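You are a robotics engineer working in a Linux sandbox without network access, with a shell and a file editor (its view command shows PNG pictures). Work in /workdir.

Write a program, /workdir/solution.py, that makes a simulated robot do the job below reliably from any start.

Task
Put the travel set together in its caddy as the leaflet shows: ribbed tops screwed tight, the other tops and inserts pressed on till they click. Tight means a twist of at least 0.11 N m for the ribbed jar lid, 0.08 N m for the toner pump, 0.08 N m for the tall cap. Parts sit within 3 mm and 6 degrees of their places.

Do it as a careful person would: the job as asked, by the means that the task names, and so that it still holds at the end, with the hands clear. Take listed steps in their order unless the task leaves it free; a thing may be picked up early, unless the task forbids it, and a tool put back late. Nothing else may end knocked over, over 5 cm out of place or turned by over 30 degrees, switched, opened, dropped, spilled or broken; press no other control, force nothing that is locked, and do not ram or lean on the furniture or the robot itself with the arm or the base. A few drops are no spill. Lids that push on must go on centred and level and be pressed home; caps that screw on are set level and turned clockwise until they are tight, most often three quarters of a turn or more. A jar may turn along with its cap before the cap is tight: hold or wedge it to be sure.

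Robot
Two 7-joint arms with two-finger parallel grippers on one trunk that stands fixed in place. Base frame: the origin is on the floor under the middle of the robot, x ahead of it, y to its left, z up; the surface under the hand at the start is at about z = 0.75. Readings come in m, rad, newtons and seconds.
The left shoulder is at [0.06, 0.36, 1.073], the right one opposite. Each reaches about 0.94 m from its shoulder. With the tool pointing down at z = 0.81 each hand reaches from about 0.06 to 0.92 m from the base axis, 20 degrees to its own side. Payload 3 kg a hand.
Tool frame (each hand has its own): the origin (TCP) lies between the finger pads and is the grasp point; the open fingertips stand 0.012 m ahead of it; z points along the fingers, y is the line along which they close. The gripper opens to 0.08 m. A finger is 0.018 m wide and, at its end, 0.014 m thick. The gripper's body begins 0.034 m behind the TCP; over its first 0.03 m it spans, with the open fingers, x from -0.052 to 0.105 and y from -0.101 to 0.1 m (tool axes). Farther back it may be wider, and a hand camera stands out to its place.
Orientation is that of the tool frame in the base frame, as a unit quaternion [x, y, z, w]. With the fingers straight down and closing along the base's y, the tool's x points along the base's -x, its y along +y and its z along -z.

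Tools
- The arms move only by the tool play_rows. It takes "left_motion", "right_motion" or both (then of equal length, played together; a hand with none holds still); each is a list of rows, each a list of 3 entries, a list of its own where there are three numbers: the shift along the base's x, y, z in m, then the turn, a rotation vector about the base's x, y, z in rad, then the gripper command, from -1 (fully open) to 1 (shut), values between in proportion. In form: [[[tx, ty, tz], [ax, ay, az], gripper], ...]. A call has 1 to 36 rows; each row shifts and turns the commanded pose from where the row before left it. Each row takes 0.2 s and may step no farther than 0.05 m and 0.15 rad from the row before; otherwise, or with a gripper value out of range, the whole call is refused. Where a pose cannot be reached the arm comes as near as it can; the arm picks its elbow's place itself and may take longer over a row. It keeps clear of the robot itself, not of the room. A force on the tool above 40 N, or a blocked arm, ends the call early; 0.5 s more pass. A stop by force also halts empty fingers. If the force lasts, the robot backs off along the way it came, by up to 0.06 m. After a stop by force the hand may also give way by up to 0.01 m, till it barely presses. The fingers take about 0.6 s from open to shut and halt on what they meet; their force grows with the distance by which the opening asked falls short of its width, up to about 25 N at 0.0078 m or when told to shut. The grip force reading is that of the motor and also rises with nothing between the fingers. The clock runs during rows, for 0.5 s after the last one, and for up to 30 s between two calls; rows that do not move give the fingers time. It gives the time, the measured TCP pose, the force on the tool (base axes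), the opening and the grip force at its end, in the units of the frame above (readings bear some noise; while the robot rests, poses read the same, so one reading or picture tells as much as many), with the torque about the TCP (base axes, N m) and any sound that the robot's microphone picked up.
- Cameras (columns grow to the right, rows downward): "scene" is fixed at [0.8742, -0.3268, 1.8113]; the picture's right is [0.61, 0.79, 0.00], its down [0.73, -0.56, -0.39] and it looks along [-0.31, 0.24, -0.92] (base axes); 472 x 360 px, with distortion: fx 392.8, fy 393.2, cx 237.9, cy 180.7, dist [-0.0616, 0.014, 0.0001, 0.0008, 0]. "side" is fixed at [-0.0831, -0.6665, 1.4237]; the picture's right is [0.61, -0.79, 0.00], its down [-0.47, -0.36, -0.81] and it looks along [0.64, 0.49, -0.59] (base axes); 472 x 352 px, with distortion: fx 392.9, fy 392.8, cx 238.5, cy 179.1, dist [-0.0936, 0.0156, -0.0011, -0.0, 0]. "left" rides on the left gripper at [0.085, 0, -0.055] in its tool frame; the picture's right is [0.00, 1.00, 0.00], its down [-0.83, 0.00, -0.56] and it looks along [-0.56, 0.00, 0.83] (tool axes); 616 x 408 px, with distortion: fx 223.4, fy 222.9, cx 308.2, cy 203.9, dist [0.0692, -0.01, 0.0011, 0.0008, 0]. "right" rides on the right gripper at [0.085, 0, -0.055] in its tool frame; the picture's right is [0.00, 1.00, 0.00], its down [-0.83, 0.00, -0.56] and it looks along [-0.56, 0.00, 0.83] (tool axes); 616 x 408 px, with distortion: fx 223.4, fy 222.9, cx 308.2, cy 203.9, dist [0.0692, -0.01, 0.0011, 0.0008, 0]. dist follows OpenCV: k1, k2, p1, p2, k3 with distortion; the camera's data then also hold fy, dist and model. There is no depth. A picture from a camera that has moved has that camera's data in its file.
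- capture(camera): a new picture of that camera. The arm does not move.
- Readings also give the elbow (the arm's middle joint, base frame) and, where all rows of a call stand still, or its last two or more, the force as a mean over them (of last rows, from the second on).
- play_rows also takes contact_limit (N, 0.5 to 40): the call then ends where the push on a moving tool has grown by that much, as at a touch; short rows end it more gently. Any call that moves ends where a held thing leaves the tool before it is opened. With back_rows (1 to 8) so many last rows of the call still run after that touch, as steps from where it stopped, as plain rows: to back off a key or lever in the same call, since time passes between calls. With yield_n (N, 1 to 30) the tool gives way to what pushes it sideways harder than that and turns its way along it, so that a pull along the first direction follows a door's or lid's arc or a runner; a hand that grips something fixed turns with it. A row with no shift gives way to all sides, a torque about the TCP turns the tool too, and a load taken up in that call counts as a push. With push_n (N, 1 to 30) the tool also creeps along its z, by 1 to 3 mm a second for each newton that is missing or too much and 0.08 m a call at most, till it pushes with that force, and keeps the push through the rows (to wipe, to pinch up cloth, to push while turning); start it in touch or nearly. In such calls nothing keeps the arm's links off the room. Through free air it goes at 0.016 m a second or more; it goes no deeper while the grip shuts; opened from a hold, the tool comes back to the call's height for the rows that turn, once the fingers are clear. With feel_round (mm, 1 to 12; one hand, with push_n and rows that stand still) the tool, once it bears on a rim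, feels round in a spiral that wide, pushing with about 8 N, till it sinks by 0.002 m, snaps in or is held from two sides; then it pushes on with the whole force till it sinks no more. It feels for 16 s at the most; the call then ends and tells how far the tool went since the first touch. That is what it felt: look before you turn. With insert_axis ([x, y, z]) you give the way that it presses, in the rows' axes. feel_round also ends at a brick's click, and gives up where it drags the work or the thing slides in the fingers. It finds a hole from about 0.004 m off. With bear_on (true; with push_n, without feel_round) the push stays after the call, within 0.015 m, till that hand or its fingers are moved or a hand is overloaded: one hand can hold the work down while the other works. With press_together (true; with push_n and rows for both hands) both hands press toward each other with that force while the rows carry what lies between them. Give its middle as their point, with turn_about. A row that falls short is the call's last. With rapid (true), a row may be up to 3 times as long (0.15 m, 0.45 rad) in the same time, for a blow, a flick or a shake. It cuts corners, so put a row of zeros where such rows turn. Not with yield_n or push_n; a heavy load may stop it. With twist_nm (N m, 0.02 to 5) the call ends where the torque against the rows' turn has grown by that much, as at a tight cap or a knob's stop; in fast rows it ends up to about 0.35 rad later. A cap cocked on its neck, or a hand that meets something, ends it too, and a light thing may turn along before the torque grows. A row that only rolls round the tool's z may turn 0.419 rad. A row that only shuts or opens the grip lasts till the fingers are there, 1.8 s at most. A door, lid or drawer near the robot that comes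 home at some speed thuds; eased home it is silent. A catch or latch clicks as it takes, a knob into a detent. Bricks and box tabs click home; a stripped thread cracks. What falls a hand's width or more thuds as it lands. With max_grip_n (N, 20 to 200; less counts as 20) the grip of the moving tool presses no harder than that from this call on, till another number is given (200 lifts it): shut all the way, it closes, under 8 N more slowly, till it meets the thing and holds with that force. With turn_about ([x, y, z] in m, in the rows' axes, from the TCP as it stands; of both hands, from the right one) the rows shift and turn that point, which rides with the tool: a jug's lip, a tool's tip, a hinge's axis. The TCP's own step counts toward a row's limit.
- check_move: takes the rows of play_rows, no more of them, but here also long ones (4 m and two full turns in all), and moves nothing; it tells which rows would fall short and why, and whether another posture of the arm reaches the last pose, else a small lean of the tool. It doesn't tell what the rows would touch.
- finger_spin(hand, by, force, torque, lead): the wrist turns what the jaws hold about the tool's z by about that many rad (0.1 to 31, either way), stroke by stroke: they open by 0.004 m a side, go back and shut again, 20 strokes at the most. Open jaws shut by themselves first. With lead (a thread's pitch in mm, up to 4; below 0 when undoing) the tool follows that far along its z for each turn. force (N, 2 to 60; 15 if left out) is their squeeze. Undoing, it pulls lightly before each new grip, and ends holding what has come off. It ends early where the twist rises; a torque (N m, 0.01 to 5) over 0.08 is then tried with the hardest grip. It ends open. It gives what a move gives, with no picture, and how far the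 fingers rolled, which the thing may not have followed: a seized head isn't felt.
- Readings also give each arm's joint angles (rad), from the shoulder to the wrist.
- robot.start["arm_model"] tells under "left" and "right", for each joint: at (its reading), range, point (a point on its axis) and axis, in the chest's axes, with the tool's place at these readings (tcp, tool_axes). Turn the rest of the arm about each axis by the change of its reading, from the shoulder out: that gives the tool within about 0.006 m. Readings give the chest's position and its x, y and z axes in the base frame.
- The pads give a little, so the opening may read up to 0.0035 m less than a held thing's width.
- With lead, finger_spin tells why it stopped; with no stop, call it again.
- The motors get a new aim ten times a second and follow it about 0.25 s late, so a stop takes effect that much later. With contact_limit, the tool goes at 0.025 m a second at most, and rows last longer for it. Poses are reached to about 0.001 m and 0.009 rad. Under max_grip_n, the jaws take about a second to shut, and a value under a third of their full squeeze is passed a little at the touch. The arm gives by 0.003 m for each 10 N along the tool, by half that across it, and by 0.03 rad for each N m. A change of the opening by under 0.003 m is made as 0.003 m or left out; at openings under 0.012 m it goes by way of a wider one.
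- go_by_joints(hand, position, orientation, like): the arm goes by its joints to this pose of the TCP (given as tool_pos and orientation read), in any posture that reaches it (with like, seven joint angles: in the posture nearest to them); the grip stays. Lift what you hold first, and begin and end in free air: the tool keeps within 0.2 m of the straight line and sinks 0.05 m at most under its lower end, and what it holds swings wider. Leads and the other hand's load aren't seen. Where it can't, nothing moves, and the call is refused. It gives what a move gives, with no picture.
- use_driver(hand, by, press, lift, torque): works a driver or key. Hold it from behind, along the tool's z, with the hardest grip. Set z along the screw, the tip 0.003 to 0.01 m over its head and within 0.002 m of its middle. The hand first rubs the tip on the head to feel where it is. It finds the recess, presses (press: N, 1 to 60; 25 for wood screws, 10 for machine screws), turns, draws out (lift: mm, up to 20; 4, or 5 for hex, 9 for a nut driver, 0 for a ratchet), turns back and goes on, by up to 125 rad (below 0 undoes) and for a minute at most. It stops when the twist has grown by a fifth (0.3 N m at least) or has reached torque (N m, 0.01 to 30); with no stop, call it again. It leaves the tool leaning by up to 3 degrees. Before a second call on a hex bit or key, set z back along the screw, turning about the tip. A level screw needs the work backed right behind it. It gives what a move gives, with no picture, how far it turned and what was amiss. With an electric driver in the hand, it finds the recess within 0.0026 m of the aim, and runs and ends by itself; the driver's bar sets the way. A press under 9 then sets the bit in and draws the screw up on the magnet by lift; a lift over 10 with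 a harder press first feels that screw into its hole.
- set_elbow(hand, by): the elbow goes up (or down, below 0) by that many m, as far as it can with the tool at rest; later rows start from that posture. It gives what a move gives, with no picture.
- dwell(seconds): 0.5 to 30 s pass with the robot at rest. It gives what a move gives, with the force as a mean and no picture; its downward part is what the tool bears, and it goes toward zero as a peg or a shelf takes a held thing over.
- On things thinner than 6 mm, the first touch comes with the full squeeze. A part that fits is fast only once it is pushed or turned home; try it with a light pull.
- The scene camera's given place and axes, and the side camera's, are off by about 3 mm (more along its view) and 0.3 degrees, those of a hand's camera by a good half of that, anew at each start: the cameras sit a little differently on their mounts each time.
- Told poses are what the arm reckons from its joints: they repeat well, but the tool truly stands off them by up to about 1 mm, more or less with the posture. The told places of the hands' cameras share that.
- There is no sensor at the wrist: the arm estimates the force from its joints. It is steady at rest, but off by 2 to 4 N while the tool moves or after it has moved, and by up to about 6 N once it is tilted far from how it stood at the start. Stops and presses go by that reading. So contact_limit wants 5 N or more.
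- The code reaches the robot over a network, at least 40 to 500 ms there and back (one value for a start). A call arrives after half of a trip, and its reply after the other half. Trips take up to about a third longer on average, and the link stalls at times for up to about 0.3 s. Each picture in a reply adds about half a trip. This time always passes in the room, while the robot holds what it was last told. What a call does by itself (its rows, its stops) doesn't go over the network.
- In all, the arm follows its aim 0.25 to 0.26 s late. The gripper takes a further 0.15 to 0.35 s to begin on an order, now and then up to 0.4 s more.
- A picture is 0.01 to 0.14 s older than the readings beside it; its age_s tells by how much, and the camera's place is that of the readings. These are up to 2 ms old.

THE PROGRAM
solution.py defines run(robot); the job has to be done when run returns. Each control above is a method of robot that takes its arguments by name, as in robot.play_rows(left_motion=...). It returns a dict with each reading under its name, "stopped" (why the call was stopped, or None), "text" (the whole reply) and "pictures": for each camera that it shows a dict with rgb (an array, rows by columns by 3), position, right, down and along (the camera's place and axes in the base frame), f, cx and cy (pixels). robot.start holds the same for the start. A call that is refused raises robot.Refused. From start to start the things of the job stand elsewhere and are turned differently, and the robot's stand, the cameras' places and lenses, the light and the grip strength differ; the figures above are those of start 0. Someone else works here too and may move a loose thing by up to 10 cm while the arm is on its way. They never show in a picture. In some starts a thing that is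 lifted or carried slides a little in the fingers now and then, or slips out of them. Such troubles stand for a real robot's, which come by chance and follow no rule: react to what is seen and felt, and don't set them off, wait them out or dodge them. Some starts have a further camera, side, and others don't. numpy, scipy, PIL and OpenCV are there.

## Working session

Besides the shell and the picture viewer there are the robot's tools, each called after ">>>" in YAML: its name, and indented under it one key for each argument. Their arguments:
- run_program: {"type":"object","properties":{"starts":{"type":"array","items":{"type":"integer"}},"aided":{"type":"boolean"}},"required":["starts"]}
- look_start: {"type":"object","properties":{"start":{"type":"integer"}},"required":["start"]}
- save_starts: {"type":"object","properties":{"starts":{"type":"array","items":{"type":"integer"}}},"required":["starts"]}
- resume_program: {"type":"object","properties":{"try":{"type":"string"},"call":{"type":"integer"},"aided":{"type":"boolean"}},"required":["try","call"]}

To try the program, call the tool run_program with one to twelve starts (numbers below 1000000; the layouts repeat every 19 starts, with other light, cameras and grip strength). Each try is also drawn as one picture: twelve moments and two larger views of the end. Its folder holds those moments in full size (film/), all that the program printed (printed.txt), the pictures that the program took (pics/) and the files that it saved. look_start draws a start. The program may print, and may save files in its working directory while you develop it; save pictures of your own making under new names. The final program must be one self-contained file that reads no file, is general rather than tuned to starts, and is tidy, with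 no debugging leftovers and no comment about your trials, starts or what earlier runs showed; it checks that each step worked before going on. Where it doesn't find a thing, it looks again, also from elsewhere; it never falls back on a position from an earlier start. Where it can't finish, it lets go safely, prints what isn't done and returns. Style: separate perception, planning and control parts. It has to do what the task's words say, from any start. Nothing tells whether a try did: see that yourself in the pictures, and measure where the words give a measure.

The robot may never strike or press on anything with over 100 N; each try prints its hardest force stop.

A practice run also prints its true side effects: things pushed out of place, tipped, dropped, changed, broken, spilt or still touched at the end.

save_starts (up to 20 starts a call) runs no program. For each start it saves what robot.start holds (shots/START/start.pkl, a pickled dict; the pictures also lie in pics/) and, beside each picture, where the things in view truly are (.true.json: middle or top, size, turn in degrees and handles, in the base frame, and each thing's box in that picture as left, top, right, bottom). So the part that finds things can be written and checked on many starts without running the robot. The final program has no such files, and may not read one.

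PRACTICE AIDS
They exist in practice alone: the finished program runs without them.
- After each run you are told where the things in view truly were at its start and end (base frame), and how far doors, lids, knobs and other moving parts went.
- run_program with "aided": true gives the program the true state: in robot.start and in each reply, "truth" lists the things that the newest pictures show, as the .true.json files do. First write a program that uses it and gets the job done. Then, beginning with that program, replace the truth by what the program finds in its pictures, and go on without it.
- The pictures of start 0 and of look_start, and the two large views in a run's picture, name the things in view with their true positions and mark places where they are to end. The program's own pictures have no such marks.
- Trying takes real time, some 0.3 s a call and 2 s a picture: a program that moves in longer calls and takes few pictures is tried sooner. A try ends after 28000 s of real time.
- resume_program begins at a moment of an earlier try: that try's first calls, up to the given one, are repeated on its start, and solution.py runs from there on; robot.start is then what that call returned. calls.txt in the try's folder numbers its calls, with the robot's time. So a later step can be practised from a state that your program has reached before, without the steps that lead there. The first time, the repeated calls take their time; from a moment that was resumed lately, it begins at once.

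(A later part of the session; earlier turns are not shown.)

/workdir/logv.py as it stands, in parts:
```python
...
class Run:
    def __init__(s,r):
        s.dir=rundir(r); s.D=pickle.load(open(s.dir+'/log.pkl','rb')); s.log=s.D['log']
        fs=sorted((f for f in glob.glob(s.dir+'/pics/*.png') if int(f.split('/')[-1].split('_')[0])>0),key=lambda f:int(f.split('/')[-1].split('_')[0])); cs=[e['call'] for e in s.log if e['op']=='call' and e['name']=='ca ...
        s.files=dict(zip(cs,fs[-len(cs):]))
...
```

```bash
cd /workdir; cat src/b2_parts.py src/b4_colours.py src/b5_job.py; cat src/c2_fit.py
```

```text
def cap(radius, height, bore, depth, bevel, dome=0.0):
    """A cap that is open below, with a bevelled and perhaps domed top."""
    crown = [(0.5 * radius, height - 0.25 * dome)] if dome else []
    return Lathe([(0, depth), (bore, depth), (bore, 0), (radius, 0), (radius, height - dome - bevel),
                  (radius - bevel, height - dome), *crown, (0, height)])


def body(half, corner, height, foot, shoulder):
    """A square body with rounded corners and a bevelled foot and shoulder; without a corner, a round one."""
    corner = corner or half
    return Lathe([(0, 0), (corner - foot, 0), (corner, foot), (corner, height - shoulder), (corner - shoulder, height),
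                  (0, height)], core=(half - corner, half - corner))


def tube(foot, top, radius, bore, floor):
    return Lathe([(0, foot), (radius, foot), (radius, top), (bore, top), (bore, floor), (0, floor)])


def steps(*sections):
    """Cylinders on top of each other, each given by its radius and the height of its top."""
    feet = [0] + [top for _, top in sections]
    return Lathe([(0, 0), *((r, z) for (r, top), foot in zip(sections, feet) for z in (foot, top)), (0, feet[-1])])


def well(name, radius, flat=0):
    return Lathe([(radius + 3, 22.4), (radius, 22.4), (radius, 6)], (flat, flat), WELLS[name], hollow=True)


def painted(material, *lathes, **more):
    return Shape(*lathes, paint=[(material, None)], **more)


TABLE = 0.75
MAT = 0.756
WELL_FLOOR = 6 * MM
WELL_PLAY = 5.3 * DEG  # how far a square bottle can turn in its well, either way
WELLS = {"toner bottle": (-68, 34), "roller bottle": (0, 34), "talc shaker": (68, 34),
         "square jar": (-68, -34), "lip balm": (0, -34), "brush handle": (68, -34)}

SHAPES = {
    "caddy": painted("cream", Lathe([(0, 0), (3.5, 0), (3.6, 21.8), (0, 22.4)], core=(101, 64)),
                     well("toner bottle", 9.1, 9.5), well("roller bottle", 18.3), well("talc shaker", 19.7),
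                     well("square jar", 11.8, 12.9), well("lip balm", 10.7), well("brush handle", 12.7), spacing=4 * MM),
    "leaflet": painted("paper", Lathe([(0, 0), (1, 0), (1, 298), (0, 298)], core=(0.01, 208)), spacing=10 * MM),
    "basket": Shape(Lathe([(0, 0), (29, 0), (40, 62.2), (0, 64)], core=(125, 91.9)), paint=[("wicker", 60), ("wares", None)],
                    spacing=10 * MM),
    "mat": painted("mat", Lathe([(0, 0), (1, 0), (1, 6), (0, 6)], core=(118.2, 133.3)), spacing=8 * MM),
    "pump stand": painted("mat", tube(0, 61, 13.3, 5.8, 5)),
    "square jar": painted("maroon", body(23.6, 10.9, 31.9, 0.9, 0.5), tube(28, 40.7, 19.5, 16.9, 33)),
    "toner bottle": painted("teal", body(17.4, 7.1, 71.5, 0.8, 0.3), tube(70, 83.6, 9.1, 7.2, 75)),
    "jar lid": painted("pink", cap(23.8, 23, 21, 20, 0.3, 0.3)),
    "talc shaker": painted("navy", body(18.9, 0, 55.4, 0.6, 2.6), tube(54, 65.2, 15.3, 13.5, 59)),
    "roller bottle": painted("orange", body(17.2, 0, 55.4, 0.9, 0.3), tube(52, 64.6, 13.1, 11.1, 57)),
    "tall cap": painted("peach", cap(17.2, 37, 15, 33, 1.9, 1.1)),
    "talc cap": painted("sky", cap(18.7, 21.3, 16.3, 19, 0.8, 1)),
    "cream refill": Shape(body(16.4, 0, 46.8, 1.6, 0.3), paint=[("white", 46), ("pink", None)]),
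    "brush handle": painted("green", body(11.8, 0, 45.5, 0.5, 0.8), tube(43, 53.8, 2.5, 0.1, 50)),
    "brush head": Shape(steps((15.9, 8.5), (13.6, 12.5), (12.1, 24.1)), paint=[("green", 14), ("bristle", None)]),
    "lip balm": Shape(body(9.7, 0, 32.2, 0.9, 0.8), steps((8.1, 43.9), (6.7, 49)), paint=[("yellow", 46), ("wax", None)]),
    "toner pump": painted("white", steps((1.8, 44.7), (4.3, 57.9), (13.6, 74.1), (10.8, 79.6), (2.2, 89))),
    "sifter": painted("cream", steps((12.8, 5.3), (15.9, 14.7))),
    "balm cap": painted("yellow", cap(10.2, 23, 8.8, 20, 0.6), spacing=2 * MM),
    "pump button": painted("teal", cap(8.8, 14.5, 2.7, 9, 0.6, 0.6), spacing=2 * MM),
    "roller ball": painted("white", Lathe([(10 * np.sin(a).round(6), 10 - 10 * np.cos(a)) for a in np.linspace(0, np.pi, 15)]),
                           spacing=2 * MM),
    "ball holder": painted("grey", steps((10.3, 10)), tube(7.3, 19.7, 12.9, 10.5, 12), spacing=2 * MM),
    "wide cover": Shape(cap(15.8, 25.2, 14.6, 20, 0.4), paint=[("haze", 22), ("frost", None)]),
    "narrow cover": Shape(cap(13, 24.7, 12.1, 22, 0.4), paint=[("haze", 24), ("frost", None)]),
}
SHAPES["left mat"] = SHAPES["right mat"] = SHAPES["mat"]


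# The look of each material as one or two clouds of tones (redness, blueness, brightness), all in hundredths:
# their middle, their spreads, and the correlations red-blue, red-bright and blue-bright.
MATERIALS = {
    "bristle": [(1, -11, 500, 3, 3, 23, 24, 33, 45)],
    "cream": [(9, -27, 431, 7, 8, 24, -88, -22, 35), (5, -20, 513, 2, 3, 19, -39, -24, 37)],
    "frost": [(2, -12, 492, 5, 6, 13, -88, -35, 37), (-6, -5, 496, 2, 2, 14, -17, 19, -1)],
    "green": [(-31, -42, 392, 8, 11, 23, -45, 29, -2), (-26, -38, 460, 10, 11, 23, 92, 55, 54)],
    "grey": [(16, -26, 417, 7, 12, 39, -89, -60, 53), (-3, -3, 444, 3, 3, 40, -40, 31, -2)],
    "haze": [(6, -16, 480, 6, 8, 19, -92, -56, 55), (-8, -3, 463, 3, 3, 12, -66, 20, -12)],
    "maroon": [(61, 4, 423, 15, 4, 45, 47, -74, -36)],
    "mat": [(-14, 3, 463, 2, 2, 19, -11, -5, 11)],
    "navy": [(-34, 27, 403, 10, 7, 37, -87, 58, -58)],
    "orange": [(90, -85, 326, 10, 16, 24, 52, -75, -62), (58, -56, 426, 8, 12, 30, -85, -37, 21)],
    "paper": [(11, -25, 464, 10, 9, 22, -17, 3, -9), (4, -12, 511, 2, 2, 17, -34, -21, 36)],
    "peach": [(38, -44, 426, 6, 8, 25, -89, 36, -27), (35, -44, 492, 5, 7, 20, -82, -55, 46)],
    "pink": [(37, -2, 430, 5, 4, 23, -61, 47, -15), (31, -1, 511, 6, 2, 17, 21, -37, -1)],
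    "sky": [(-21, 16, 491, 3, 3, 31, -65, 49, -35)],
    "teal": [(-65, -4, 404, 18, 4, 38, -38, 42, 3)],
    "wares": [(2, -12, 487, 3, 4, 50, -46, -57, 50), (13, 23, 497, 7, 16, 26, 95, -63, -62)],
    "wax": [(7, -26, 519, 4, 7, 23, -78, -57, 68)],
    "white": [(1, -10, 462, 4, 4, 23, -70, 26, -26), (1, -9, 519, 2, 3, 21, -34, 3, 19)],
    "wicker": [(16, -25, 384, 5, 9, 38, -68, -78, 65)],
    "wood": [(37, -93, 411, 3, 14, 31, -65, -3, 14), (37, -90, 449, 3, 13, 16, -56, -26, 17)],
    "yellow": [(19, -94, 415, 5, 21, 23, -82, -2, 1), (16, -86, 490, 3, 23, 19, -73, -49, 42)],
}


@dataclass
class Step:
    """Where a part goes and how it is handled. Lengths are given in mm and kept in m."""

    onto: str  # what it goes into or onto
    fit: str  # "loose", "click" or "screw"
    seat: float  # the height of its foot above the foot of that
    travel: float  # how far above its seat it is let go, or meets its catch or its thread
    width: float  # its width where it is held
    hold: float  # the height of the TCP above its foot when it is held from above
    turns: float = 0.0  # the length of its thread

    def __post_init__(self):
        self.seat, self.travel, self.width, self.hold = np.array([self.seat, self.travel, self.width, self.hold]) * MM


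# In the order of the leaflet.
STEPS = {
    "brush handle": Step("caddy", "loose", 6, 0, 23.6, 38),
    "lip balm": Step("caddy", "loose", 6, 0, 19.4, 32),
    "square jar": Step("caddy", "loose", 6, 0, 47.2, 33),
    "brush head": Step("brush handle", "click", 45.5, 6.5, 31.2, 15),
    "cream refill": Step("square jar", "loose", 3.5, 4, 32.8, 48),
    "wide cover": Step("brush head", "click", 3.5, 1.5, 31.6, 20),
    "balm cap": Step("lip balm", "click", 31.6, 1.5, 20.4, 19),
    "jar lid": Step("square jar", "screw", 32.3, 3.4, 47.6, 19, 1.25),
    "talc shaker": Step("caddy", "loose", 6, 0, 37.8, 45),
    "roller bottle": Step("caddy", "loose", 6, 0, 34.4, 45),
    "toner bottle": Step("caddy", "loose", 6, 0, 34.8, 60),
    "sifter": Step("talc shaker", "click", 59.8, 1, 31.8, 20),
    "ball holder": Step("roller bottle", "click", 56.7, 6.2, 25.8, 22),
    "toner pump": Step("toner bottle", "screw", 14, 4.5, 27.2, 75, 1.5),
    "talc cap": Step("talc shaker", "click", 59.8, 1.2, 37.4, 18),
    "roller ball": Step("ball holder", "loose", 10, 5, 20, 19),
    "pump button": Step("toner pump", "click", 79.2, 1.2, 17.6, 16),
    "tall cap": Step("roller bottle", "screw", 56, 3.5, 34.4, 29, 1.25),
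    "narrow cover": Step("toner pump", "click", 73.8, 1.4, 26, 20),
}
ORDER = tuple(STEPS)


def carriers(name):
    """The part and those that carry it, down to the one that stands in the caddy."""
    onto = STEPS[name].onto
    return [name] + ([] if onto == "caddy" else carriers(onto))


def lift_of(name):
    """How high the foot of a part belongs above that of the one that stands in the well."""
    return sum(STEPS[part].seat for part in carriers(name)[:-1])


@cache
def stacked(names):
    """One shape for parts that have been put together; the first of them stands in the caddy."""
    base = SHAPES[names[0]]
    if len(names) == 1:
        return base
    widest = max(names[1:], key=lambda name: SHAPES[name].radius)
    coats = [(material, top and top + lift_of(widest) / MM) for material, top in SHAPES[widest].paint]
    return Shape(*(lathe.lifted(lift_of(name)) for name in names for lathe in SHAPES[name].lathes),
                 paint=[(base.paint[0][0], base.solids[0].profile[:, 1].max() / MM), *coats])


def define_units():
    """Parts that are fast on each other can be handled as one. Enters these units in the tables, and returns their parts."""
    units = {}
    for top in (name for name in ORDER if STEPS[name].fit != "loose"):
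        base, step = carriers(top)[-1], STEPS[top]
        name = f"{base} with the {top}"
        units[name] = tuple(part for part in ORDER[:ORDER.index(top) + 1] if carriers(part)[-1] == base)
        SHAPES[name], WELLS[name] = stacked(units[name]), WELLS[base]
        STEPS[name] = Step("caddy", "loose", STEPS[base].seat / MM, 0, step.width / MM, (lift_of(top) + step.hold) / MM)
    return units


UNITS = define_units()


def well_of(name):
    return WELLS[carriers(name)[-1]]


@dataclass
class Fit:
    """A fitted pose, the share of the expected edges that were found there, and the number of edge points in view."""

    pose: np.ndarray
    support: float = 0.0
    points: int = 0
    worth: float = 0.0


def behind_fingers(view, points, margin=1.5 * MM):
    """Which points the view's own gripper hides, or the part in it."""
    to_tool = inverse(view.tool)
    eye, local = view.mount[:3, 3], apply(to_tool, points)
    boxes = gripper_boxes(view.opening)[:7] + margin * np.array([-1, 1])[:, None]
    with np.errstate(divide="ignore", invalid="ignore"):
        crossings = (boxes[None] - eye) / (local - eye)[:, None, None]
    enter, leave = crossings.min(2).max(2), crossings.max(2).min(2)
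    hidden = ((enter < leave) & (leave > 0) & (enter < 1)).any(1)
    if view.load:
        shape, back = view.load[0], inverse(view.load[1])
        hidden |= shape.hides(apply(back, local), apply(back, eye), 2 * margin)
    return hidden


def in_sight(view, points, others=(), margin=1.0 * MM):
    """Which points are in the picture and hidden neither by the gripper nor by the other (shape, pose) pairs."""
    seen = view.framed(view.project(points)) & ~behind_fingers(view, points)
    if seen.any():
        middle = points[seen].mean(0)
        size, way = np.linalg.norm(points[seen] - middle, axis=1).max(), view.eye - middle
        for shape, T in others:
            offset = apply(T, shape.middle) - middle
            if np.linalg.norm(offset - np.clip(offset @ way / (way @ way), 0, 1) * way) < size + shape.reach:
                back = inverse(T)
                seen[seen] = ~shape.hides(apply(back, points[seen]), apply(back, view.eye), margin, skip=2 * margin + MM)
    return seen


def visible_edges(shape, T, view, others):
    places, tangents, _, outline = shape.edges(apply(inverse(T), view.eye))
    seen = in_sight(view, apply(T, places), others) if others is not None else slice(None)
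    return places[seen], tangents[seen], outline[seen]


def match_edges(view, points, tangents, reach):
    """For points on edges of a model: how far off the picture's edge is, its contrast, and how the distance changes
    as the points move (pixels per m), with the length in pixels that each point stands for."""
    pixels = view.project(points)
    slopes = (view.project(points[:, None] + 1e-4 * np.eye(3)) - pixels[:, None]) / 1e-4
    along = np.einsum("ni,nij->nj", tangents, slopes)
    across = unit(along)[:, ::-1] * [1, -1]
    offsets, _, contrast = edge_profiles(view.image, pixels, across, reach)
    peaks, at = edge_peaks(offsets, contrast)
    best = (np.minimum(peaks, 0.25) * np.exp(-(at / reach) ** 2)).argmax(1)[:, None]
    gap, contrast = np.take_along_axis(at, best, 1)[:, 0], np.take_along_axis(peaks, best, 1)[:, 0]
    return gap, contrast, np.einsum("nij,nj->ni", slopes, across), np.linalg.norm(along, axis=1)


def stiffness(shift, tilt, axes=np.eye(3)):
    """How firmly a fit is tied to its prior pose, given the expected errors along and about the axes."""
    frame = np.kron(np.eye(2), axes)
    return frame @ np.diag(1 / np.r_[np.ones(3) * shift, np.ones(3) * tilt] ** 2) @ frame.T


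def fit_pose(shape, prior, views, tie, others=(), reaches=(6, 4, 3, 2, 2), start=None, pivot=None):
    """Moves a shape until its edges lie on those in the pictures. The tie holds its pivot (its foot) near the prior."""
    T = prior if start is None else start
    pivot = np.zeros(3) if pivot is None else pivot
    for step, reach in enumerate(reaches):
        if step % 3 == 0:
            edges = [(view, *visible_edges(shape, T, view, others)[:2]) for view in views]
            edges = [edge for edge in edges if len(edge[1]) > 5]
            if not edges:
                return Fit(T)
        centre, rows = apply(T, pivot), []
        for view, places, tangents in edges:
            points = apply(T, places)
            gap, contrast, slope, length = match_edges(view, points, tangents @ T[:3, :3].T, reach)
            rows.append(np.c_[gap, contrast, np.minimum(length * shape.spacing / 4, 1), slope, np.cross(points - centre, slope)])
        rows = np.vstack(rows)
        gap, found, share, J = rows[:, 0], np.clip(rows[:, 1] / 0.05 - 0.3, 0, 1), rows[:, 2], rows[:, 3:]
        error = np.r_[apply(prior, pivot) - centre, rotvec_of(prior[:3, :3] @ T[:3, :3].T)]
        move, scale = np.zeros(6), 0.3 * reach
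        for _ in range(4):
            weights = share * found / (1 + ((gap - J @ move) / scale) ** 2) ** 2 / (2 * scale) ** 2
            information = (J.T * weights) @ J + tie
            move = np.linalg.solve(information, (J.T * weights) @ gap + tie @ error)
        T = shifted(turned_about(T, move[3:], centre), move[:3])
    close = np.exp(-0.5 * ((gap - J @ move) / 0.8) ** 2)
    return Fit(T, float((share * found * close).sum() / share.sum()), len(gap))


class PadEdges:
    """The straight edges of the two dark finger pads that the hand's own camera sees, in the tool frame."""

    spacing = 1.0 * MM
    SIZE = (7.5, -4.7, 10.5, 2.0, 10.1, 8.92, -6.2)

    def __init__(self, opening):
        side, rear, tip, inner, outer, link, far = self.SIZE
        lines = [((side, inner, tip), (side, outer, tip)), ((side, outer, tip), (side, outer, rear)),
                 ((side, link, rear), (-side, link, rear)), ((-side, link, far), (-side, inner, far))]
        places, tangents = [], []
        for (a, b), way in itertools.product(np.array(lines) * MM + [0, opening / 2, 0], (1, -1)):
            places.append(np.linspace(a, b, 12)[2:-2] * [1, way, 1])
            tangents.append(np.tile(way * unit(b - a) * [1, way, 1], (8, 1)))
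        self.places, self.tangents = np.vstack(places), np.vstack(tangents)

    def edges(self, _eye):
        return self.places, self.tangents, None, np.ones(len(self.places), bool)

    def darkness(self, view, shifts):
        """For each shift of the pads, how much darker the picture is just inside their edges than just outside."""
        outward = 1.5 * unit(view.project(self.places + MM * self.tangents) - view.project(self.places))[:, ::-1] * [1, -1]
        light, pixels = np.log(view.image.mean(2) + 8), view.project(self.places + shifts[:, None])
        return np.clip(sample(light, pixels + outward) - sample(light, pixels - outward), -0.4, 0.4).mean(1)


def find_mount(views):
    """Where a camera truly sits on its gripper, from pictures with equally open fingers; and how well they fit."""
    view = views[0].from_tool()
    view.image, view.mount = np.mean([v.image for v in views], 0), CAMERA_MOUNT
    tie, pads = stiffness(3 * MM, [0.002, 0.002, 0.004], CAMERA_MOUNT[:3, :3]), PadEdges(view.opening)
    shifts = (np.array(list(np.ndindex(25, 25, 25))) - 12) * [0.6 * MM, 0.6 * MM, MM] @ CAMERA_MOUNT[:3, :3].T
    start = pose(None, shifts[pads.darkness(view, shifts).argmax()])
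    fit = fit_pose(pads, np.eye(4), [view], tie, None, (3, 2, 2, 2, 1.5, 1.5), start, view.eye)
    return inverse(fit.pose) @ CAMERA_MOUNT, fit.support
```

```bash
cd /workdir; cat logv.py; ls runs | tail -50 | tr '\n' ' '; echo; ls runs/*/log.pkl | sed 's/runs\///; s/\/log.pkl//' | tail -70 | tr '\n' ' '; echo; cat tmp/srch_old | head -80
```

```text
from lib import *
use('a_','b1','b2','b3','b4','b5','c1','c2','c3','c4','c5','c6','d1','d2')
def rundir(r):
    if '_' in str(r):
        a,b=str(r).split('_'); return f'/workdir/runs/{int(a):03d}_start{b}'
    return glob.glob(f'/workdir/runs/{int(r):03d}_start*')[0]
class Run:
    def __init__(s,r):
        s.dir=rundir(r); s.D=pickle.load(open(s.dir+'/log.pkl','rb')); s.log=s.D['log']
        fs=sorted((f for f in glob.glob(s.dir+'/pics/*.png') if int(f.split('/')[-1].split('_')[0])>0),key=lambda f:int(f.split('/')[-1].split('_')[0])); cs=[e['call'] for e in s.log if e['op']=='call' and e['name']=='capture']
        s.files=dict(zip(cs,fs[-len(cs):]))
    def view(s,v):
        _,i,h,op,tool,mount,gain,load=v; f=s.files[i]
        w=View(loadpic(f),h,op,mount,load and (SHAPES[load[0]],load[1])); w.tool=tool; w.gain=gain; w.index=i; return w
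    def scene(s,e):
        S=Scene(); S.poses=dict(e['before']); S.placed=list(e['placed']); S.table=s.D['table']; S.bare=s.D['bare']; return S
    def ops(s,*names): return [e for e in s.log if e['op'] in names]
def tru(e,n):
    for t in e.get('truth') or []:
        if TRUE_NAME.get(t['name'],t['name'])==n: return t
def err(e,n,T):
    t=tru(e,n)
    if T is None: return 'none'
    c=apply(T,SHAPES[n].middle)
    return ('e=%s tilt %.0f/%d'%(((c-t['centre'])*1000).round(1),tilt_of(T)/DEG,t['tilt'])) if t else 'p=%s tilt %.0f'%((c*1000).round(),tilt_of(T)/DEG)
def tool_of(o,h): return pose(Rotation.from_quat(o[h+'_orientation']).as_matrix(),o[h+'_tool_pos'])
def callstr(e):
    k=e['k']; o=e.get('reply')
    if o is None: return 'REFUSED %s %s'%(e['name'],e.get('refused'))
    if e['name']=='capture': return '%d capture'%e['call']
    h=k.get('hand') or ('left' if 'left_motion' in k else 'right'); T=tool_of(o,h); r=k.get(h+'_motion',[])
    return '%d t%.0f %s %s n%d d=%s %s-> %s yaw %.0f lean %.1f F=%s Mz %.2f w%.1f g%.0f %s %s'%(e['call'],o['time_s'],e['name'][:4],h[0],len(r),(np.sum([x[0] for x in r],0)*1000).round(1) if r else '',' '.join('%s=%s'%(a[:5],b) for a,b in k.items() if a in('contact_limit','push_n','twist_nm')),(T[:3,3]*1000).round(1),heading(-T[:3,0])/DEG,lean_of(T)/DEG,np.round(o[h+'_wrist_force']).astype(int),o[h+'_torque'][2],o[h+'_width']*1000,o[h+'_grasp_force'],(o['stopped'] or '')[:40],o.get('heard',''))
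def line(e):
    op,a=e['op'],e.get('args'); r=e.get('result'); x=' ERR '+e['error'][:90] if 'error' in e else ''
    if op=='call': return '      '+callstr(e)
    head='%s t%.0f %s'%(e['call'],e['t'] or 0,op)
    if op=='confirm': n=a[0]; return '%s %s %s: %s -> %s'%(head,n,r,err(e,n,e['before'].get(n)),err(e,n,e['after'].get(n)))
    if op=='next_move': return '%s %s -> %s cpu %.0f'%(head,a[0],r and '%s %s lean %.0f w%.0f %s'%(r[1],r[2],lean_of(r[3])/DEG,r[5]*1000,r[6]),e['cpu'])
    if op=='grip_seen': return '%s %s d=%s rot %.1f'%(head,a[0],((r-a[1])[:3,3]*1000).round(1),turn_between(r,a[1])/DEG)
    if op=='follow_socket':
        ch={n:((e['after'][n]-T)[:3,3]*1000).round(1) for n,T in e['before'].items() if n in('caddy','pump stand',carriers(a[0])[-1]) and n in e['after'] and differ(T,e['after'][n])}
        return '%s %s %s %s'%(head,a[0],r,' '.join('%s %s %s'%(n,d,err(e,n,e['after'][n])[:24] if tru(e,n) else '') for n,d in ch.items()))
    if op=='measure_seated': return '%s %s %s'%(head,a[0],err(e,a[0],e['after'].get(a[0])))
    if op=='print': return '%s %s'%(head,a[0])
    if op=='feel_in': return '%s short %s tol %.1f calls %d'%(head,r is not None and round(r*1000,1),a[3]*1000,e['call1']-e['call'])
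    if op=='find_parts': return '%s %s'%(head,' | '.join('%s %s'%(n,err(e,n,e['after'].get(n))) for n in a[0] if len(a[0])<5 or n not in e['after'] or (tru(e,n) and np.abs(apply(e['after'][n],SHAPES[n].middle)-tru(e,n)['centre']).max()>0.003)))
    if op=='check_neighbours':
        gone=set(e['before'])-set(e['after']); return '%s %s'%(head,gone) if gone else None
    if op in('pick','find_socket','place','leave') and not x: return None
    return '%s %s %s%s (%.0fs)'%(head,[b for b in a if isinstance(b,str)],r if isinstance(r,(bool,np.bool_)) else '',x,(e['t1'] or 0)-(e['t'] or 0))
if __name__=='__main__':
    R=Run(sys.argv[1]); lo,hi=(map(int,sys.argv[2:4]) if len(sys.argv)>3 else (0,1e9)); calls=len(sys.argv)>4
    for e in R.log:
        if lo<=(e.get('call') or lo)<=hi and (e['op']!='call' or calls or ('refused' in e and len(sys.argv)<4)):
            l=line(e)
            if l: print(l)
034_start54 034_start55 034_start56 035_start3 035_start53 035_start57 035_start58 035_start61 035_start62 035_start64 035_start66 035_start68 035_start69 035_start70 035_start71 036_start68 037_start68 038_start58 038_start59 038_start60 038_start62 038_start63 038_start65 038_start67 038_start73 038_start74 038_start75 038_start80 038_start88 039_start73 040_start100 040_start102 040_start104 040_start106 040_start107 040_start108 040_start109 040_start110 040_start111 040_start95 040_start98 040_start99 041_start0 041_start11 041_start14 041_start16 041_start18 041_start3 041_start5 041_start8 
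028_start0 029_start0 029_start11 029_start13 029_start3 029_start4 029_start7 031_start0 031_start11 031_start3 031_start7 033_start13 033_start3 033_start39 033_start42 033_start43 033_start44 033_start46 033_start47 033_start50 033_start52 033_start53 033_start55 034_start13 034_start3 034_start40 034_start44 034_start46 034_start48 034_start49 034_start50 034_start53 034_start54 034_start55 034_start56 035_start3 035_start53 035_start57 035_start58 035_start61 035_start62 035_start64 035_start66 035_start68 035_start69 035_start70 035_start71 036_start68 037_start68 038_start58 038_start59 038_start60 038_start62 038_start63 038_start65 038_start67 038_start73 038_start74 038_start75 038_start80 038_start88 039_start73 041_start0 041_start11 041_start14 041_start16 041_start18 041_start3 041_start5 041_start8 
41_ 60 lip balm IN w1.92 s0.80 err 1 [587  89 780] t0 cpu 1
41_ 97 square jar IN w2.04 s0.84 err 2 [563  -9 776] t0 cpu 0
41_ 168 wide cover ? w1.69 s0.82 err -1 [ 575 -370  763] t0 cpu 1
41_ 241 jar lid IN w0.63 s0.42 err 18 [ 545 -100  786] t0 cpu 3
41_ 253 jar lid out w0.87 s0.48 err 18 [552 -81 795] t41 cpu 3
41_ 264 jar lid IN w0.39 s0.30 err 424 [882 163 761] t0 cpu 4
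41_ 457 toner pump IN w1.78 s0.78 err 1 [630 217 805] t0 cpu 0
41_ 526 talc cap ? w1.77 s0.77 err -1 [ 669 -291  761] t0 cpu 0
41_ 532 roller ball out w0.76 s0.46 err 921 [ 727 -212  760] t67 cpu 4
41_ 542 roller ball out w0.68 s0.48 err 896 [ 635 -161  780] t101 cpu 6
41_ 553 roller ball out w1.01 s0.74 err 906 [ 632 -108  780] t70 cpu 6
41_ 611 roller ball out w0.76 s0.43 err 915 [ 716 -209  760] t90 cpu 5
41_ 621 roller ball out w0.50 s0.29 err 1052 [ 805 -742  761] t75 cpu 6
41_ 632 roller ball out w0.81 s0.77 err 875 [ 566 -109  779] t0 cpu 6
41_ 696 pump button IN w2.01 s0.82 err 1 [439 189 764] t0 cpu 0
41_ 696 roller ball out w0.79 s0.36 err 934 [ 751 -216  760] t90 cpu 8
Traceback (most recent call last):
  File "/workdir/t_srch.py", line 23, in <module>
    for x in events(r): print(one(*x),flush=True)
             ~~~~~~^^^
  File "/workdir/t_srch.py", line 10, in events
    name=names[0]; t=tru(e,name); truth=np.array(t['centre']) if t else None
         ~~~~~^^^
IndexError: list index out of range
41_3 42 brush handle IN w2.05 s0.79 err 0 [ 532 -239  762] t90 cpu 1
41_3 111 lip balm IN w1.87 s0.72 err 1 [ 523 -117  783] t90 cpu 3
41_3 244 balm cap IN w2.30 s0.93 err 1 [508 144 767] t0 cpu 0
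41_3 326 talc shaker IN w1.72 s0.57 err 2 [ 496 -257  769] t90 cpu 1
41_3 341 talc shaker IN w1.86 s0.62 err 1 [ 528 -318  775] t90 cpu 1
41_3 353 roller ball out w1.29 s0.86 err 1305 [482 -19 782] t0 cpu 4
41_3 363 roller ball out w0.75 s0.29 err 1192 [ 826 -624  760] t0 cpu 5
41_3 374 roller ball out w1.04 s0.69 err 1511 [510 254 767] t0 cpu 6
41_3 485 ball holder IN w1.05 s0.70 err 163 [ 653 -224  763] t90 cpu 5
41_3 495 ball holder IN w1.41 s0.94 err 70 [ 578 -170  782] t0 cpu 3
41_3 505 ball holder IN w0.76 s0.56 err 100 [ 478 -220  785] t90 cpu 5
41_3 515 ball holder IN w1.28 s0.92 err 37 [533 -95 780] t2 cpu 5
41_3 526 ball holder IN w0.68 s0.44 err 386 [507 255 766] t0 cpu 7
41_3 551 ball holder IN w1.23 s0.83 err 253 [ 676 -330  760] t0 cpu 4
41_3 608 roller ball out w0.63 s0.46 err 1180 [ 461 -195  782] t90 cpu 3
41_3 618 roller ball out w0.52 s0.39 err 1187 [ 508 -218  782] t0 cpu 6
41_3 629 roller ball out w0.93 s0.69 err 1389 [688 -20 760] t90 cpu 7
41_3 639 ball holder out w0.83 s0.65 err 426 [594 289 766] t68 cpu 4
41_3 738 toner pump IN w1.78 s0.78 err 1 [639  22 764] t90 cpu 1
41_3 778 toner pump IN w1.87 s0.82 err 1 [579 264 804] t1 cpu 1
41_3 840 talc cap ? w2.01 s0.75 err -1 [ 529 -481  767] t0 cpu 0
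41_3 890 talc cap ? w1.91 s0.79 err -1 [ 540 -537  767] t0 cpu 0
41_3 1058 narrow cover IN w1.58 s0.59 err 1 [571 161 768] t0 cpu 0
41_3 1216 roller ball out w0.82 s0.52 err 1303 [ 709 -180  760] t0 cpu 7
Traceback (most recent call last):
  File "/workdir/t_srch.py", line 23, in <module>
    for x in events(r): print(one(*x),flush=True)
             ~~~~~~^^^
  File "/workdir/t_srch.py", line 10, in events
    name=names[0]; t=tru(e,name); truth=np.array(t['centre']) if t else None
         ~~~~~^^^
IndexError: list index out of range
```

```bash
cd /workdir; cat src/d2_planner.py | sed -n 1,330p
```

```text
ROOMY = 15 * MM
FINGER_PLAY = 9 * MM
WIDE_PLAY = 32 * MM  # opening that far strips off a part that clings to a pad
SAG = 14 * MM
HOVER = 27 * MM  # a part that has slid down as far as it can is still clear
STEEPEST = 56 * DEG
SHOVE_GAP = 6 * MM
HOPELESS = 40  # the cost of a place where a part cannot be grasped
PARKED = {hand: pose(pointing_down(side * 40 * DEG), [0.42, side * 0.62, 1.1]) for hand, side in zip(HANDS, (1, -1))}


def hull(opening, sweep=0.0, load=None, grip=None):
    """Boxes round a hand with their safety margins, drawn back by the sweep, and round a load that may yet sag."""
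    margins = np.array([1.2, 1.2, 2, 2, 2, 2, 3, 3, 3, 5, 5, 3, 3]) * MM
    boxes = gripper_boxes(opening) + margins[:, None, None] * np.array([-1, 1])[:, None]
    boxes[:, 0, 2] -= sweep
    if load:
        cloud = SHAPES[load].sparse_cloud
        slices = np.array_split(apply(grip.pose, cloud[np.argsort(cloud[:, 2])]), 4)
        boxes = np.vstack([boxes, [(points.min(0), points.max(0) + SAG * UP) for points in slices]])
    return boxes


def box_corners(boxes):
    return np.array([corner for box in boxes for corner in itertools.product(*box.T)])


def distance_to_boxes(points, tools, boxes):
    """For each tool pose, how far the points stay from the boxes that ride on it, up to ROOMY."""
    least = np.full(len(tools), ROOMY)
    middles, halves = boxes.mean(1).astype(np.float32), (np.diff(boxes, axis=1)[:, 0] / 2).astype(np.float32)
    for chunk in (slice(first, first + 24) for first in range(0, len(tools), 24)):
        R, t = tools[chunk, :3, :3], tools[chunk, :3, 3]
        centres, extents = middles @ R.transpose(0, 2, 1) + t[:, None], (halves + ROOMY) @ np.abs(R).transpose(0, 2, 1)
        for middle, half, low, high in zip(middles, halves, (centres - extents).min(0), (centres + extents).max(0)):
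            near = points[((points > low) & (points < high)).all(1)]
            if len(near):
                local = R.transpose(0, 2, 1).astype(np.float32) @ (near.T - t[..., None]).astype(np.float32)
                least[chunk] = np.minimum(least[chunk], (np.abs(local - middle[:, None]) - half[:, None]).max(1).min(1))
    return least


def crowding(room):
    """The cost of having only so much room."""
    return np.where(room < 0, np.inf, 3 * (1 - room / ROOMY) ** 2)


def lean_of(tools):
    return np.arccos(np.clip(-tools[..., 2, 2], -1, 1))


def resting(shape, spot, yaw, slant):
    """The pose of a shape that is slanted, then turned about the vertical, and touches the ground over the spot."""
    R = turn(yaw * UP) @ turn([0, slant, 0])
    return pose(R, spot + resting_heights(shape, R[None]) * UP - R @ shape.heart)


def standoff(name):
    """How far from its grasp a hand is clear of the part."""
    return max(45 * MM, SHAPES[name].height - STEPS[name].hold + 32 * MM)


@dataclass(eq=False)
class Grip:
    """A way to hold a part: its pose in the tool frame, its width between the fingers, and a cost."""

    pose: np.ndarray
    width: float
    cost: float = 0.0

    def displaced(self, error):
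        """The grip that comes about if the part is off by a small motion; the jaws undo some of that."""
        return Grip(pose(turn(rotvec_of(error[:3, :3]) * [0, 1, 0]), error[:3, 3] * [1, 0, 1]) @ self.pose, self.width)

    def narrowed(self, shape, down, width):
        """The grip after the part has slid down until only that width of it is left between the pads."""
        for slide in np.arange(0, 0.03, MM):
            x, y, z = np.abs(apply(self.pose, shape.cloud) + slide * down - PAD_MIDDLE * UP).T
            if 2 * y[(x < 7 * MM) & (z < 9 * MM)].max(initial=0) < width + 3 * MM:
                break
        return Grip(shifted(self.pose, slide * down), width)


def grip_across(lean, height, aside, width, cost):
    """A grip across the part's axis: the pads' middle is at that height, and so far off the axis toward the hand."""
    tool = pose(pointing_down(0, lean), [np.sign(lean) * aside, 0, height])
    return Grip(inverse(backed_off(tool, PAD_MIDDLE)), width, cost + (aside / (7 * MM)) ** 2)


@cache
def standing_grips(name, straight):
    """The ways to hold a standing part: straight along its axis, or also at a slant."""
    step = STEPS[name]
    tall = SHAPES[name].width(step.hold - MM, 2.5 * MM) > step.width - MM
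    return [grip_across(lean * DEG, step.hold - PAD_MIDDLE + higher * MM, 0, step.width, 0.2 * higher)
            for lean in ([0] if straight else [0, -15, 15, -28, 30, 45]) for higher in (0, 2.5, 5)[:2 + (tall and lean != 0)]]


@cache
def lying_grips(name):
    """The ways to hold a lying part: across it wherever its wall is even, and from end to end if it is short.

    The latter is not for the soft lip balm, nor for a part whose open end could slip over a fingertip and jam there."""
    shape, best = SHAPES[name], STEPS[name].hold - PAD_MIDDLE
    asides, found = np.array([0, 2.5, 5, 7]) * MM, []
    for height in (best + 4 * MM, best, *np.arange(best - 6 * MM, 4 * MM, -12 * MM)):
        width = shape.width(height, 12 * MM)
        if shape.width(height, 6 * MM) > width - MM:
            cost = np.sqrt(abs(height - best) / (20 * MM)) + (abs(width - STEPS[name].width) > 2 * MM)
            found += [grip_across(way * lean * DEG, height, aside, width, cost) for way in (-1, 1) for aside in asides
                      for lean in (0, 15, 25, 35, 40, 45, 50, 55, 60, 75, 90, 105, 120, 135)]
    if shape.height < 0.07 and name != "lip balm" and not shape.gapes(10 * MM):
        for flip, aside in itertools.product((1, -1), asides):
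            tool = pose(turn([0, np.pi / 2, 0]) @ pointing_down(flip * np.pi / 2), [aside, 0, shape.height / 2])
            found.append(Grip(inverse(backed_off(tool, PAD_MIDDLE)), shape.height, 2.5 + (aside / (7 * MM)) ** 2))
    return found


@cache
def inverted_grips(name):
    """The ways to hold a part that stands on its head, at a slant from which it can be laid down."""
    shape = SHAPES[name]
    widths = {height: shape.width(height, 12 * MM) for height in np.arange(-2, 16, 4) * MM}
    return [grip_across(lean * DEG, height, aside * MM, width, abs(height - 8 * MM) / (10 * MM))
            for height, width in widths.items() if shape.width(height, 8 * MM) > width - MM
            for lean in (-150, -135, -130, 130, 135, 150) for aside in (0, 3, 6)]


@dataclass
class Goals:
    """Poses in which a part may be left, with their costs, and the things that the hand may come close to there."""

    kind: str  # "seat", "floor", or for hanging the pump "stand" or "neck"
    poses: np.ndarray
    costs: np.ndarray
    near: tuple = ()


@dataclass
class Transfer:
    """A plan to pick a part up: with which hand, how the part's frame lies in it, and where it is to go."""

    name: str
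    hand: str
    tool: np.ndarray
    grip: Grip
    goals: Goals


@dataclass
class Shove:
    """A plan to push a part along with the shut fingers, from a tool pose beside it."""

    name: str
    hand: str
    tool: np.ndarray
    shift: np.ndarray


@dataclass
class Route:
    """Straight moves, then perhaps a swing by the joints into a posture, and straight moves on from there."""

    first: list
    posture: np.ndarray = None
    then: list = ()


class Planner:
    """Chooses grasps, places, viewpoints and routes that keep an arm clear of the scene and of the parked arm."""

    def __init__(self, scene, kinematics):
        self.scene, self.kinematics = scene, kinematics
        self.parked = {hand: arm.body(arm.relaxed(PARKED[hand])[0]) for hand, arm in kinematics.items()}
        self.failures = []

    def room(self, tools, boxes, ignore=()):
        """How far a hand stays from the things of the scene at each pose; below 0 if it touches them or the table."""
        corners = box_corners(boxes) @ tools[:, :3, :3].transpose(0, 2, 1) + tools[:, None, :3, 3]
        above = (corners[..., 2] - floor_under(corners, self.scene.mats, 4 * MM)).min(1)
        room = np.where(above < 0, above, ROOMY)
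        room[above >= 0] = distance_to_boxes(self.scene.obstacles(ignore), tools[above >= 0], boxes)
        return room

    def arm_room(self, hand, postures):
        """How far the arm stays from the parked arm, the table and the larger things in each posture."""
        balls, radii = self.kinematics[hand].balls(postures), Kinematics.BALLS
        other, other_radii = self.parked[HANDS[hand == "left"]]
        gaps = [(np.linalg.norm(balls[:, :, None] - other, axis=3) - other_radii).min(2) - radii - 0.01,
                balls[:, :5, 2] - radii[:5] - TABLE - 0.03]
        gaps += [shape.distance(apply(inverse(T), balls[:, :5])) - radii[:5]
                 for shape, T in self.scene.things() if shape.reach > 0.04]
        return np.hstack(gaps).min(1)

    def passable(self, hand, postures):
        """Whether the arm stays clear on its way, or at least comes no nearer to anything than it is at first."""
        room = self.arm_room(hand, postures)
        return room.min() > min(room[0], 0) - 3 * MM

    def distrust(self, name, hand):
        """The cost of using a hand again whose plans for a part have failed."""
        return 1.5 * sum(plan.name == name and plan.hand == hand for plan in self.failures)

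    def lifted(self, hand, T, height):
        """The pose raised to that height; at the limits of the arm's reach it also moves away from them."""
        wrist = (backed_off(T, 0.21)[:3, 3] - self.kinematics[hand].points[0]) * [1, 1, 0]
        rise, reach = max(height - T[2, 3], 0), np.linalg.norm(wrist)
        return shifted(T, rise * UP + np.clip(np.clip(reach, 0.35, 0.78) - reach, -rise, rise) * wrist / reach)

    def strain(self, hand, tools, bound_for=None):
        """The cost of reaching each pose and of rising from it, and the postures for it."""
        arm = self.kinematics[hand]
        postures, slack = arm.relaxed(tools, bound_for)
        hovers, room = [backed_off(T, 0.055) for T in tools], self.arm_room(hand, postures)
        for away in (hovers, [raised(T, 0.02) for T in tools], [self.lifted(hand, T, 0.93) for T in hovers]):
            moved, reached = arm.solve(away, postures, False, 10)
            slack, room = np.minimum(slack, np.where(reached, arm.slack(moved), -1)), np.minimum(room, self.arm_room(hand, moved))
        costs = 8 * np.maximum(0.6 - slack, 0) ** 2 + crowding(np.minimum(room, ROOMY))
        return np.where(slack > 0.15, costs, np.inf), postures

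    def grasps(self, name, straight):
        """The tool poses that grasp a part where it is, with their grips and costs."""
        shape, T = SHAPES[name], self.scene.poses[name]
        standing = tilt_of(T) < 30 * DEG
        frames = spun(T, 4) if shape.square else spun(T @ pose(turn(heading(T[2, :3]) * UP)), 36 if standing else 48)
        if name == "roller ball" and straight:
            slants = [turned_about(T, slant * DEG * level(way * DEG), apply(T, shape.heart))
                      for slant in (15, 30) for way in range(0, 360, 45)]
            frames = np.vstack([frames, *(spun(slanted, 24) for slanted in slants)])
        inverted = tilt_of(T) > 150 * DEG
        kinds = standing_grips(name, straight) if standing else inverted_grips(name) if inverted else lying_grips(name)
        tools = np.vstack([frames @ inverse(grip.pose) for grip in kinds])
        kinds = np.repeat(kinds, len(frames))
        keep = (lean_of(tools) < STEEPEST) & (np.abs(tools[:, 2, 1]) < np.sin(24 * DEG))
        tools, kinds = tools[keep], kinds[keep]
        costs = np.array([grip.cost for grip in kinds]) + lean_of(tools) ** 2 + (not straight) * 3 * np.abs(tools[:, 2, 1])
        for gaps in (np.abs(tools - plan.tool) for plan in self.failures):
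            costs += 3 * (gaps.max((1, 2)) < 0.6) * (gaps[:, :3, 3].max(1) < 12 * MM)
        widths = np.round([grip.width for grip in kinds], 3)
        for width in set(widths):
            boxes, alike = hull(min(width + FINGER_PLAY, 0.08), standoff(name)), np.flatnonzero(widths == width)
            costs[alike] += crowding(self.room(tools[alike], boxes, (name,)))
            alike = alike[np.isfinite(costs[alike])]
            costs[alike[distance_to_boxes(apply(T, shape.sparse_cloud), tools[alike], boxes) < -MM]] = np.inf
        keep = np.isfinite(costs)
        return tools[keep], kinds[keep], costs[keep]

    def socket(self, name, kind):
        """The part's place in the caddy, or where the pump hangs until it is taken anew."""
        poses = spun(self.scene.socket(name, kind), 4 if SHAPES[name].square else 24)
        return Goals(kind, poses, np.zeros(len(poses)), self.scene.holders(name, kind))

    def seating_hands(self, name):
        """The hands that reach a part's seat and have room there."""
        tools = np.vstack([self.releases(name, grip, self.socket(name, "seat"))[0] for grip in standing_grips(name, True)])
        return [hand for hand in HANDS if len(tools) and np.isfinite(self.strain(hand, tools)[0]).any()]

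    def onward_cost(self, name, T, hands):
        """The cost for one of the hands of taking a part from above if it stood at that pose."""
        return self.grasp_costs(name, spun(T, 12) @ inverse(standing_grips(name, True)[0].pose), hands).min()

    def upright_rests(self, name, shun):
        """Places to stand a part up; it may be let go at a slant from which it settles upright."""
        shape = SHAPES[name]
        foot = shape.solids[0].profile
        tipping = min(np.arctan2(foot[foot[:, 1] == 0, 0].max() + shape.solids[0].core.min(), shape.heart[2]), 35 * DEG)
        poses, costs, hands = [], [], self.seating_hands(name) or HANDS
        for cost, spot in self.scene.free_spots(name, shun):
            cost += min(self.onward_cost(name, pose(None, spot), hands), 20)
            for yaw, share in itertools.product(range(0, 360, 30), (0, -0.2, 0.2, -0.4, 0.4)):
                poses.append(resting(shape, spot, yaw * DEG, share * tipping))
                costs.append(cost + 3 * abs(share))
        return Goals("floor", np.reshape(poses, (-1, 4, 4)), np.array(costs))

    def lying_rests(self, name, shun):
        """Places to lay a part down from which it can be stood up. It may be let go with its foot still a little up."""
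        shape, spots = SHAPES[name], self.scene.free_spots(name, shun)
        places = [(spot, yaw * DEG) for _, spot in spots for yaw in range(0, 360, 20)]
        flat, slanted = (np.reshape([resting(shape, *place, -tilt * DEG) for place in places], (-1, 4, 4)) for tilt in (90, 104))
        grasp = pose(pointing_down(np.pi, -45 * DEG), [8 * MM, 0, STEPS[name].hold])
        costs = np.repeat([cost for cost, _ in spots], 18) + self.grasp_costs(name, flat @ grasp, HANDS)
        poses, costs = np.vstack([flat, slanted]), np.r_[costs, costs + 6]
        return Goals("floor", np.vstack([poses, poses @ pose(turn(np.pi * UP))]), np.tile(costs, 2))

    def rests_as_held(self, name, R):
        """Places to leave a part whose axes can only be turned about the vertical."""
        shape, spots = SHAPES[name], self.scene.free_spots(name, ())
        lift, turned = resting_heights(shape, R[None]) * UP, [turn(yaw * DEG * UP) @ R for yaw in range(0, 360, 45)]
        poses = np.reshape([pose(axes, spot + lift - axes @ shape.heart) for _, spot in spots for axes in turned], (-1, 4, 4))
        return Goals("floor", poses, np.repeat([cost for cost, _ in spots], len(turned)))

    def grasp_costs(self, name, tools, hands):
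        """The costs of grasping the part at these tool poses with the better of the hands."""
        costs = crowding(self.room(tools, hull(STEPS[name].width + FINGER_PLAY, standoff(name)), (name,)))
        return costs + np.min([self.strain(hand, tools)[0] for hand in hands] + [np.full(len(tools), np.inf)], axis=0)

    def releases(self, name, grip, goals):
        """The tool poses that leave a part so gripped at one of the goals, and their costs."""
        tools = goals.poses @ inverse(grip.pose)
        keep = (lean_of(tools) < STEEPEST) & np.isfinite(goals.costs)
        keep &= goals.kind == "floor" or abs(grip.width - STEPS[name].width) < 2 * MM
        tools, boxes = tools[keep], hull(grip.width + FINGER_PLAY, standoff(name))
        costs = goals.costs[keep] + lean_of(tools) ** 2 + crowding(self.room(tools, boxes, (name, *goals.near)))
        best = np.argsort(costs)[:min(40, np.isfinite(costs).sum())]
        return tools[best], costs[best]

    def transfer(self, name, goals):
        """The best plan that brings a part from where it is to one of the goals, or None."""
        tools, kinds, costs = self.grasps(name, goals.kind == "seat")
        plans = []
        for grip in dict.fromkeys(kinds[np.argsort(costs)]):
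            picks = np.flatnonzero(kinds == grip)
            if plans and costs[picks].min() > min(cost for cost, _ in plans) - 0.5:
                break
            drops, drop_costs = self.releases(name, grip, goals)
            for hand in HANDS if len(drops) else ():
                (pick_strain, before), (drop_strain, after) = self.strain(hand, tools[picks]), self.strain(hand, drops)
                total = (costs[picks] + pick_strain)[:, None] + drop_costs + drop_strain + self.distrust(name, hand)
                total += 0.3 * np.abs(before[:, None] - after).max(2) + 0.1 * np.abs(before - Kinematics.REST).sum(1)[:, None]
                best = picks[total.min(1).argmin()]
                if np.isfinite(total.min()):
                    plans.append((total.min(), Transfer(name, hand, tools[best], grip, goals)))
        return min(plans, key=lambda plan: plan[0])[1] if plans else None

    def release(self, hand, posture, name, grip, goals):
        """The best tool pose for leaving a held part at one of the goals, or None."""
        tools, costs = self.releases(name, grip, goals)
        if not len(tools):
            return None
        strain, postures = self.strain(hand, tools)
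```

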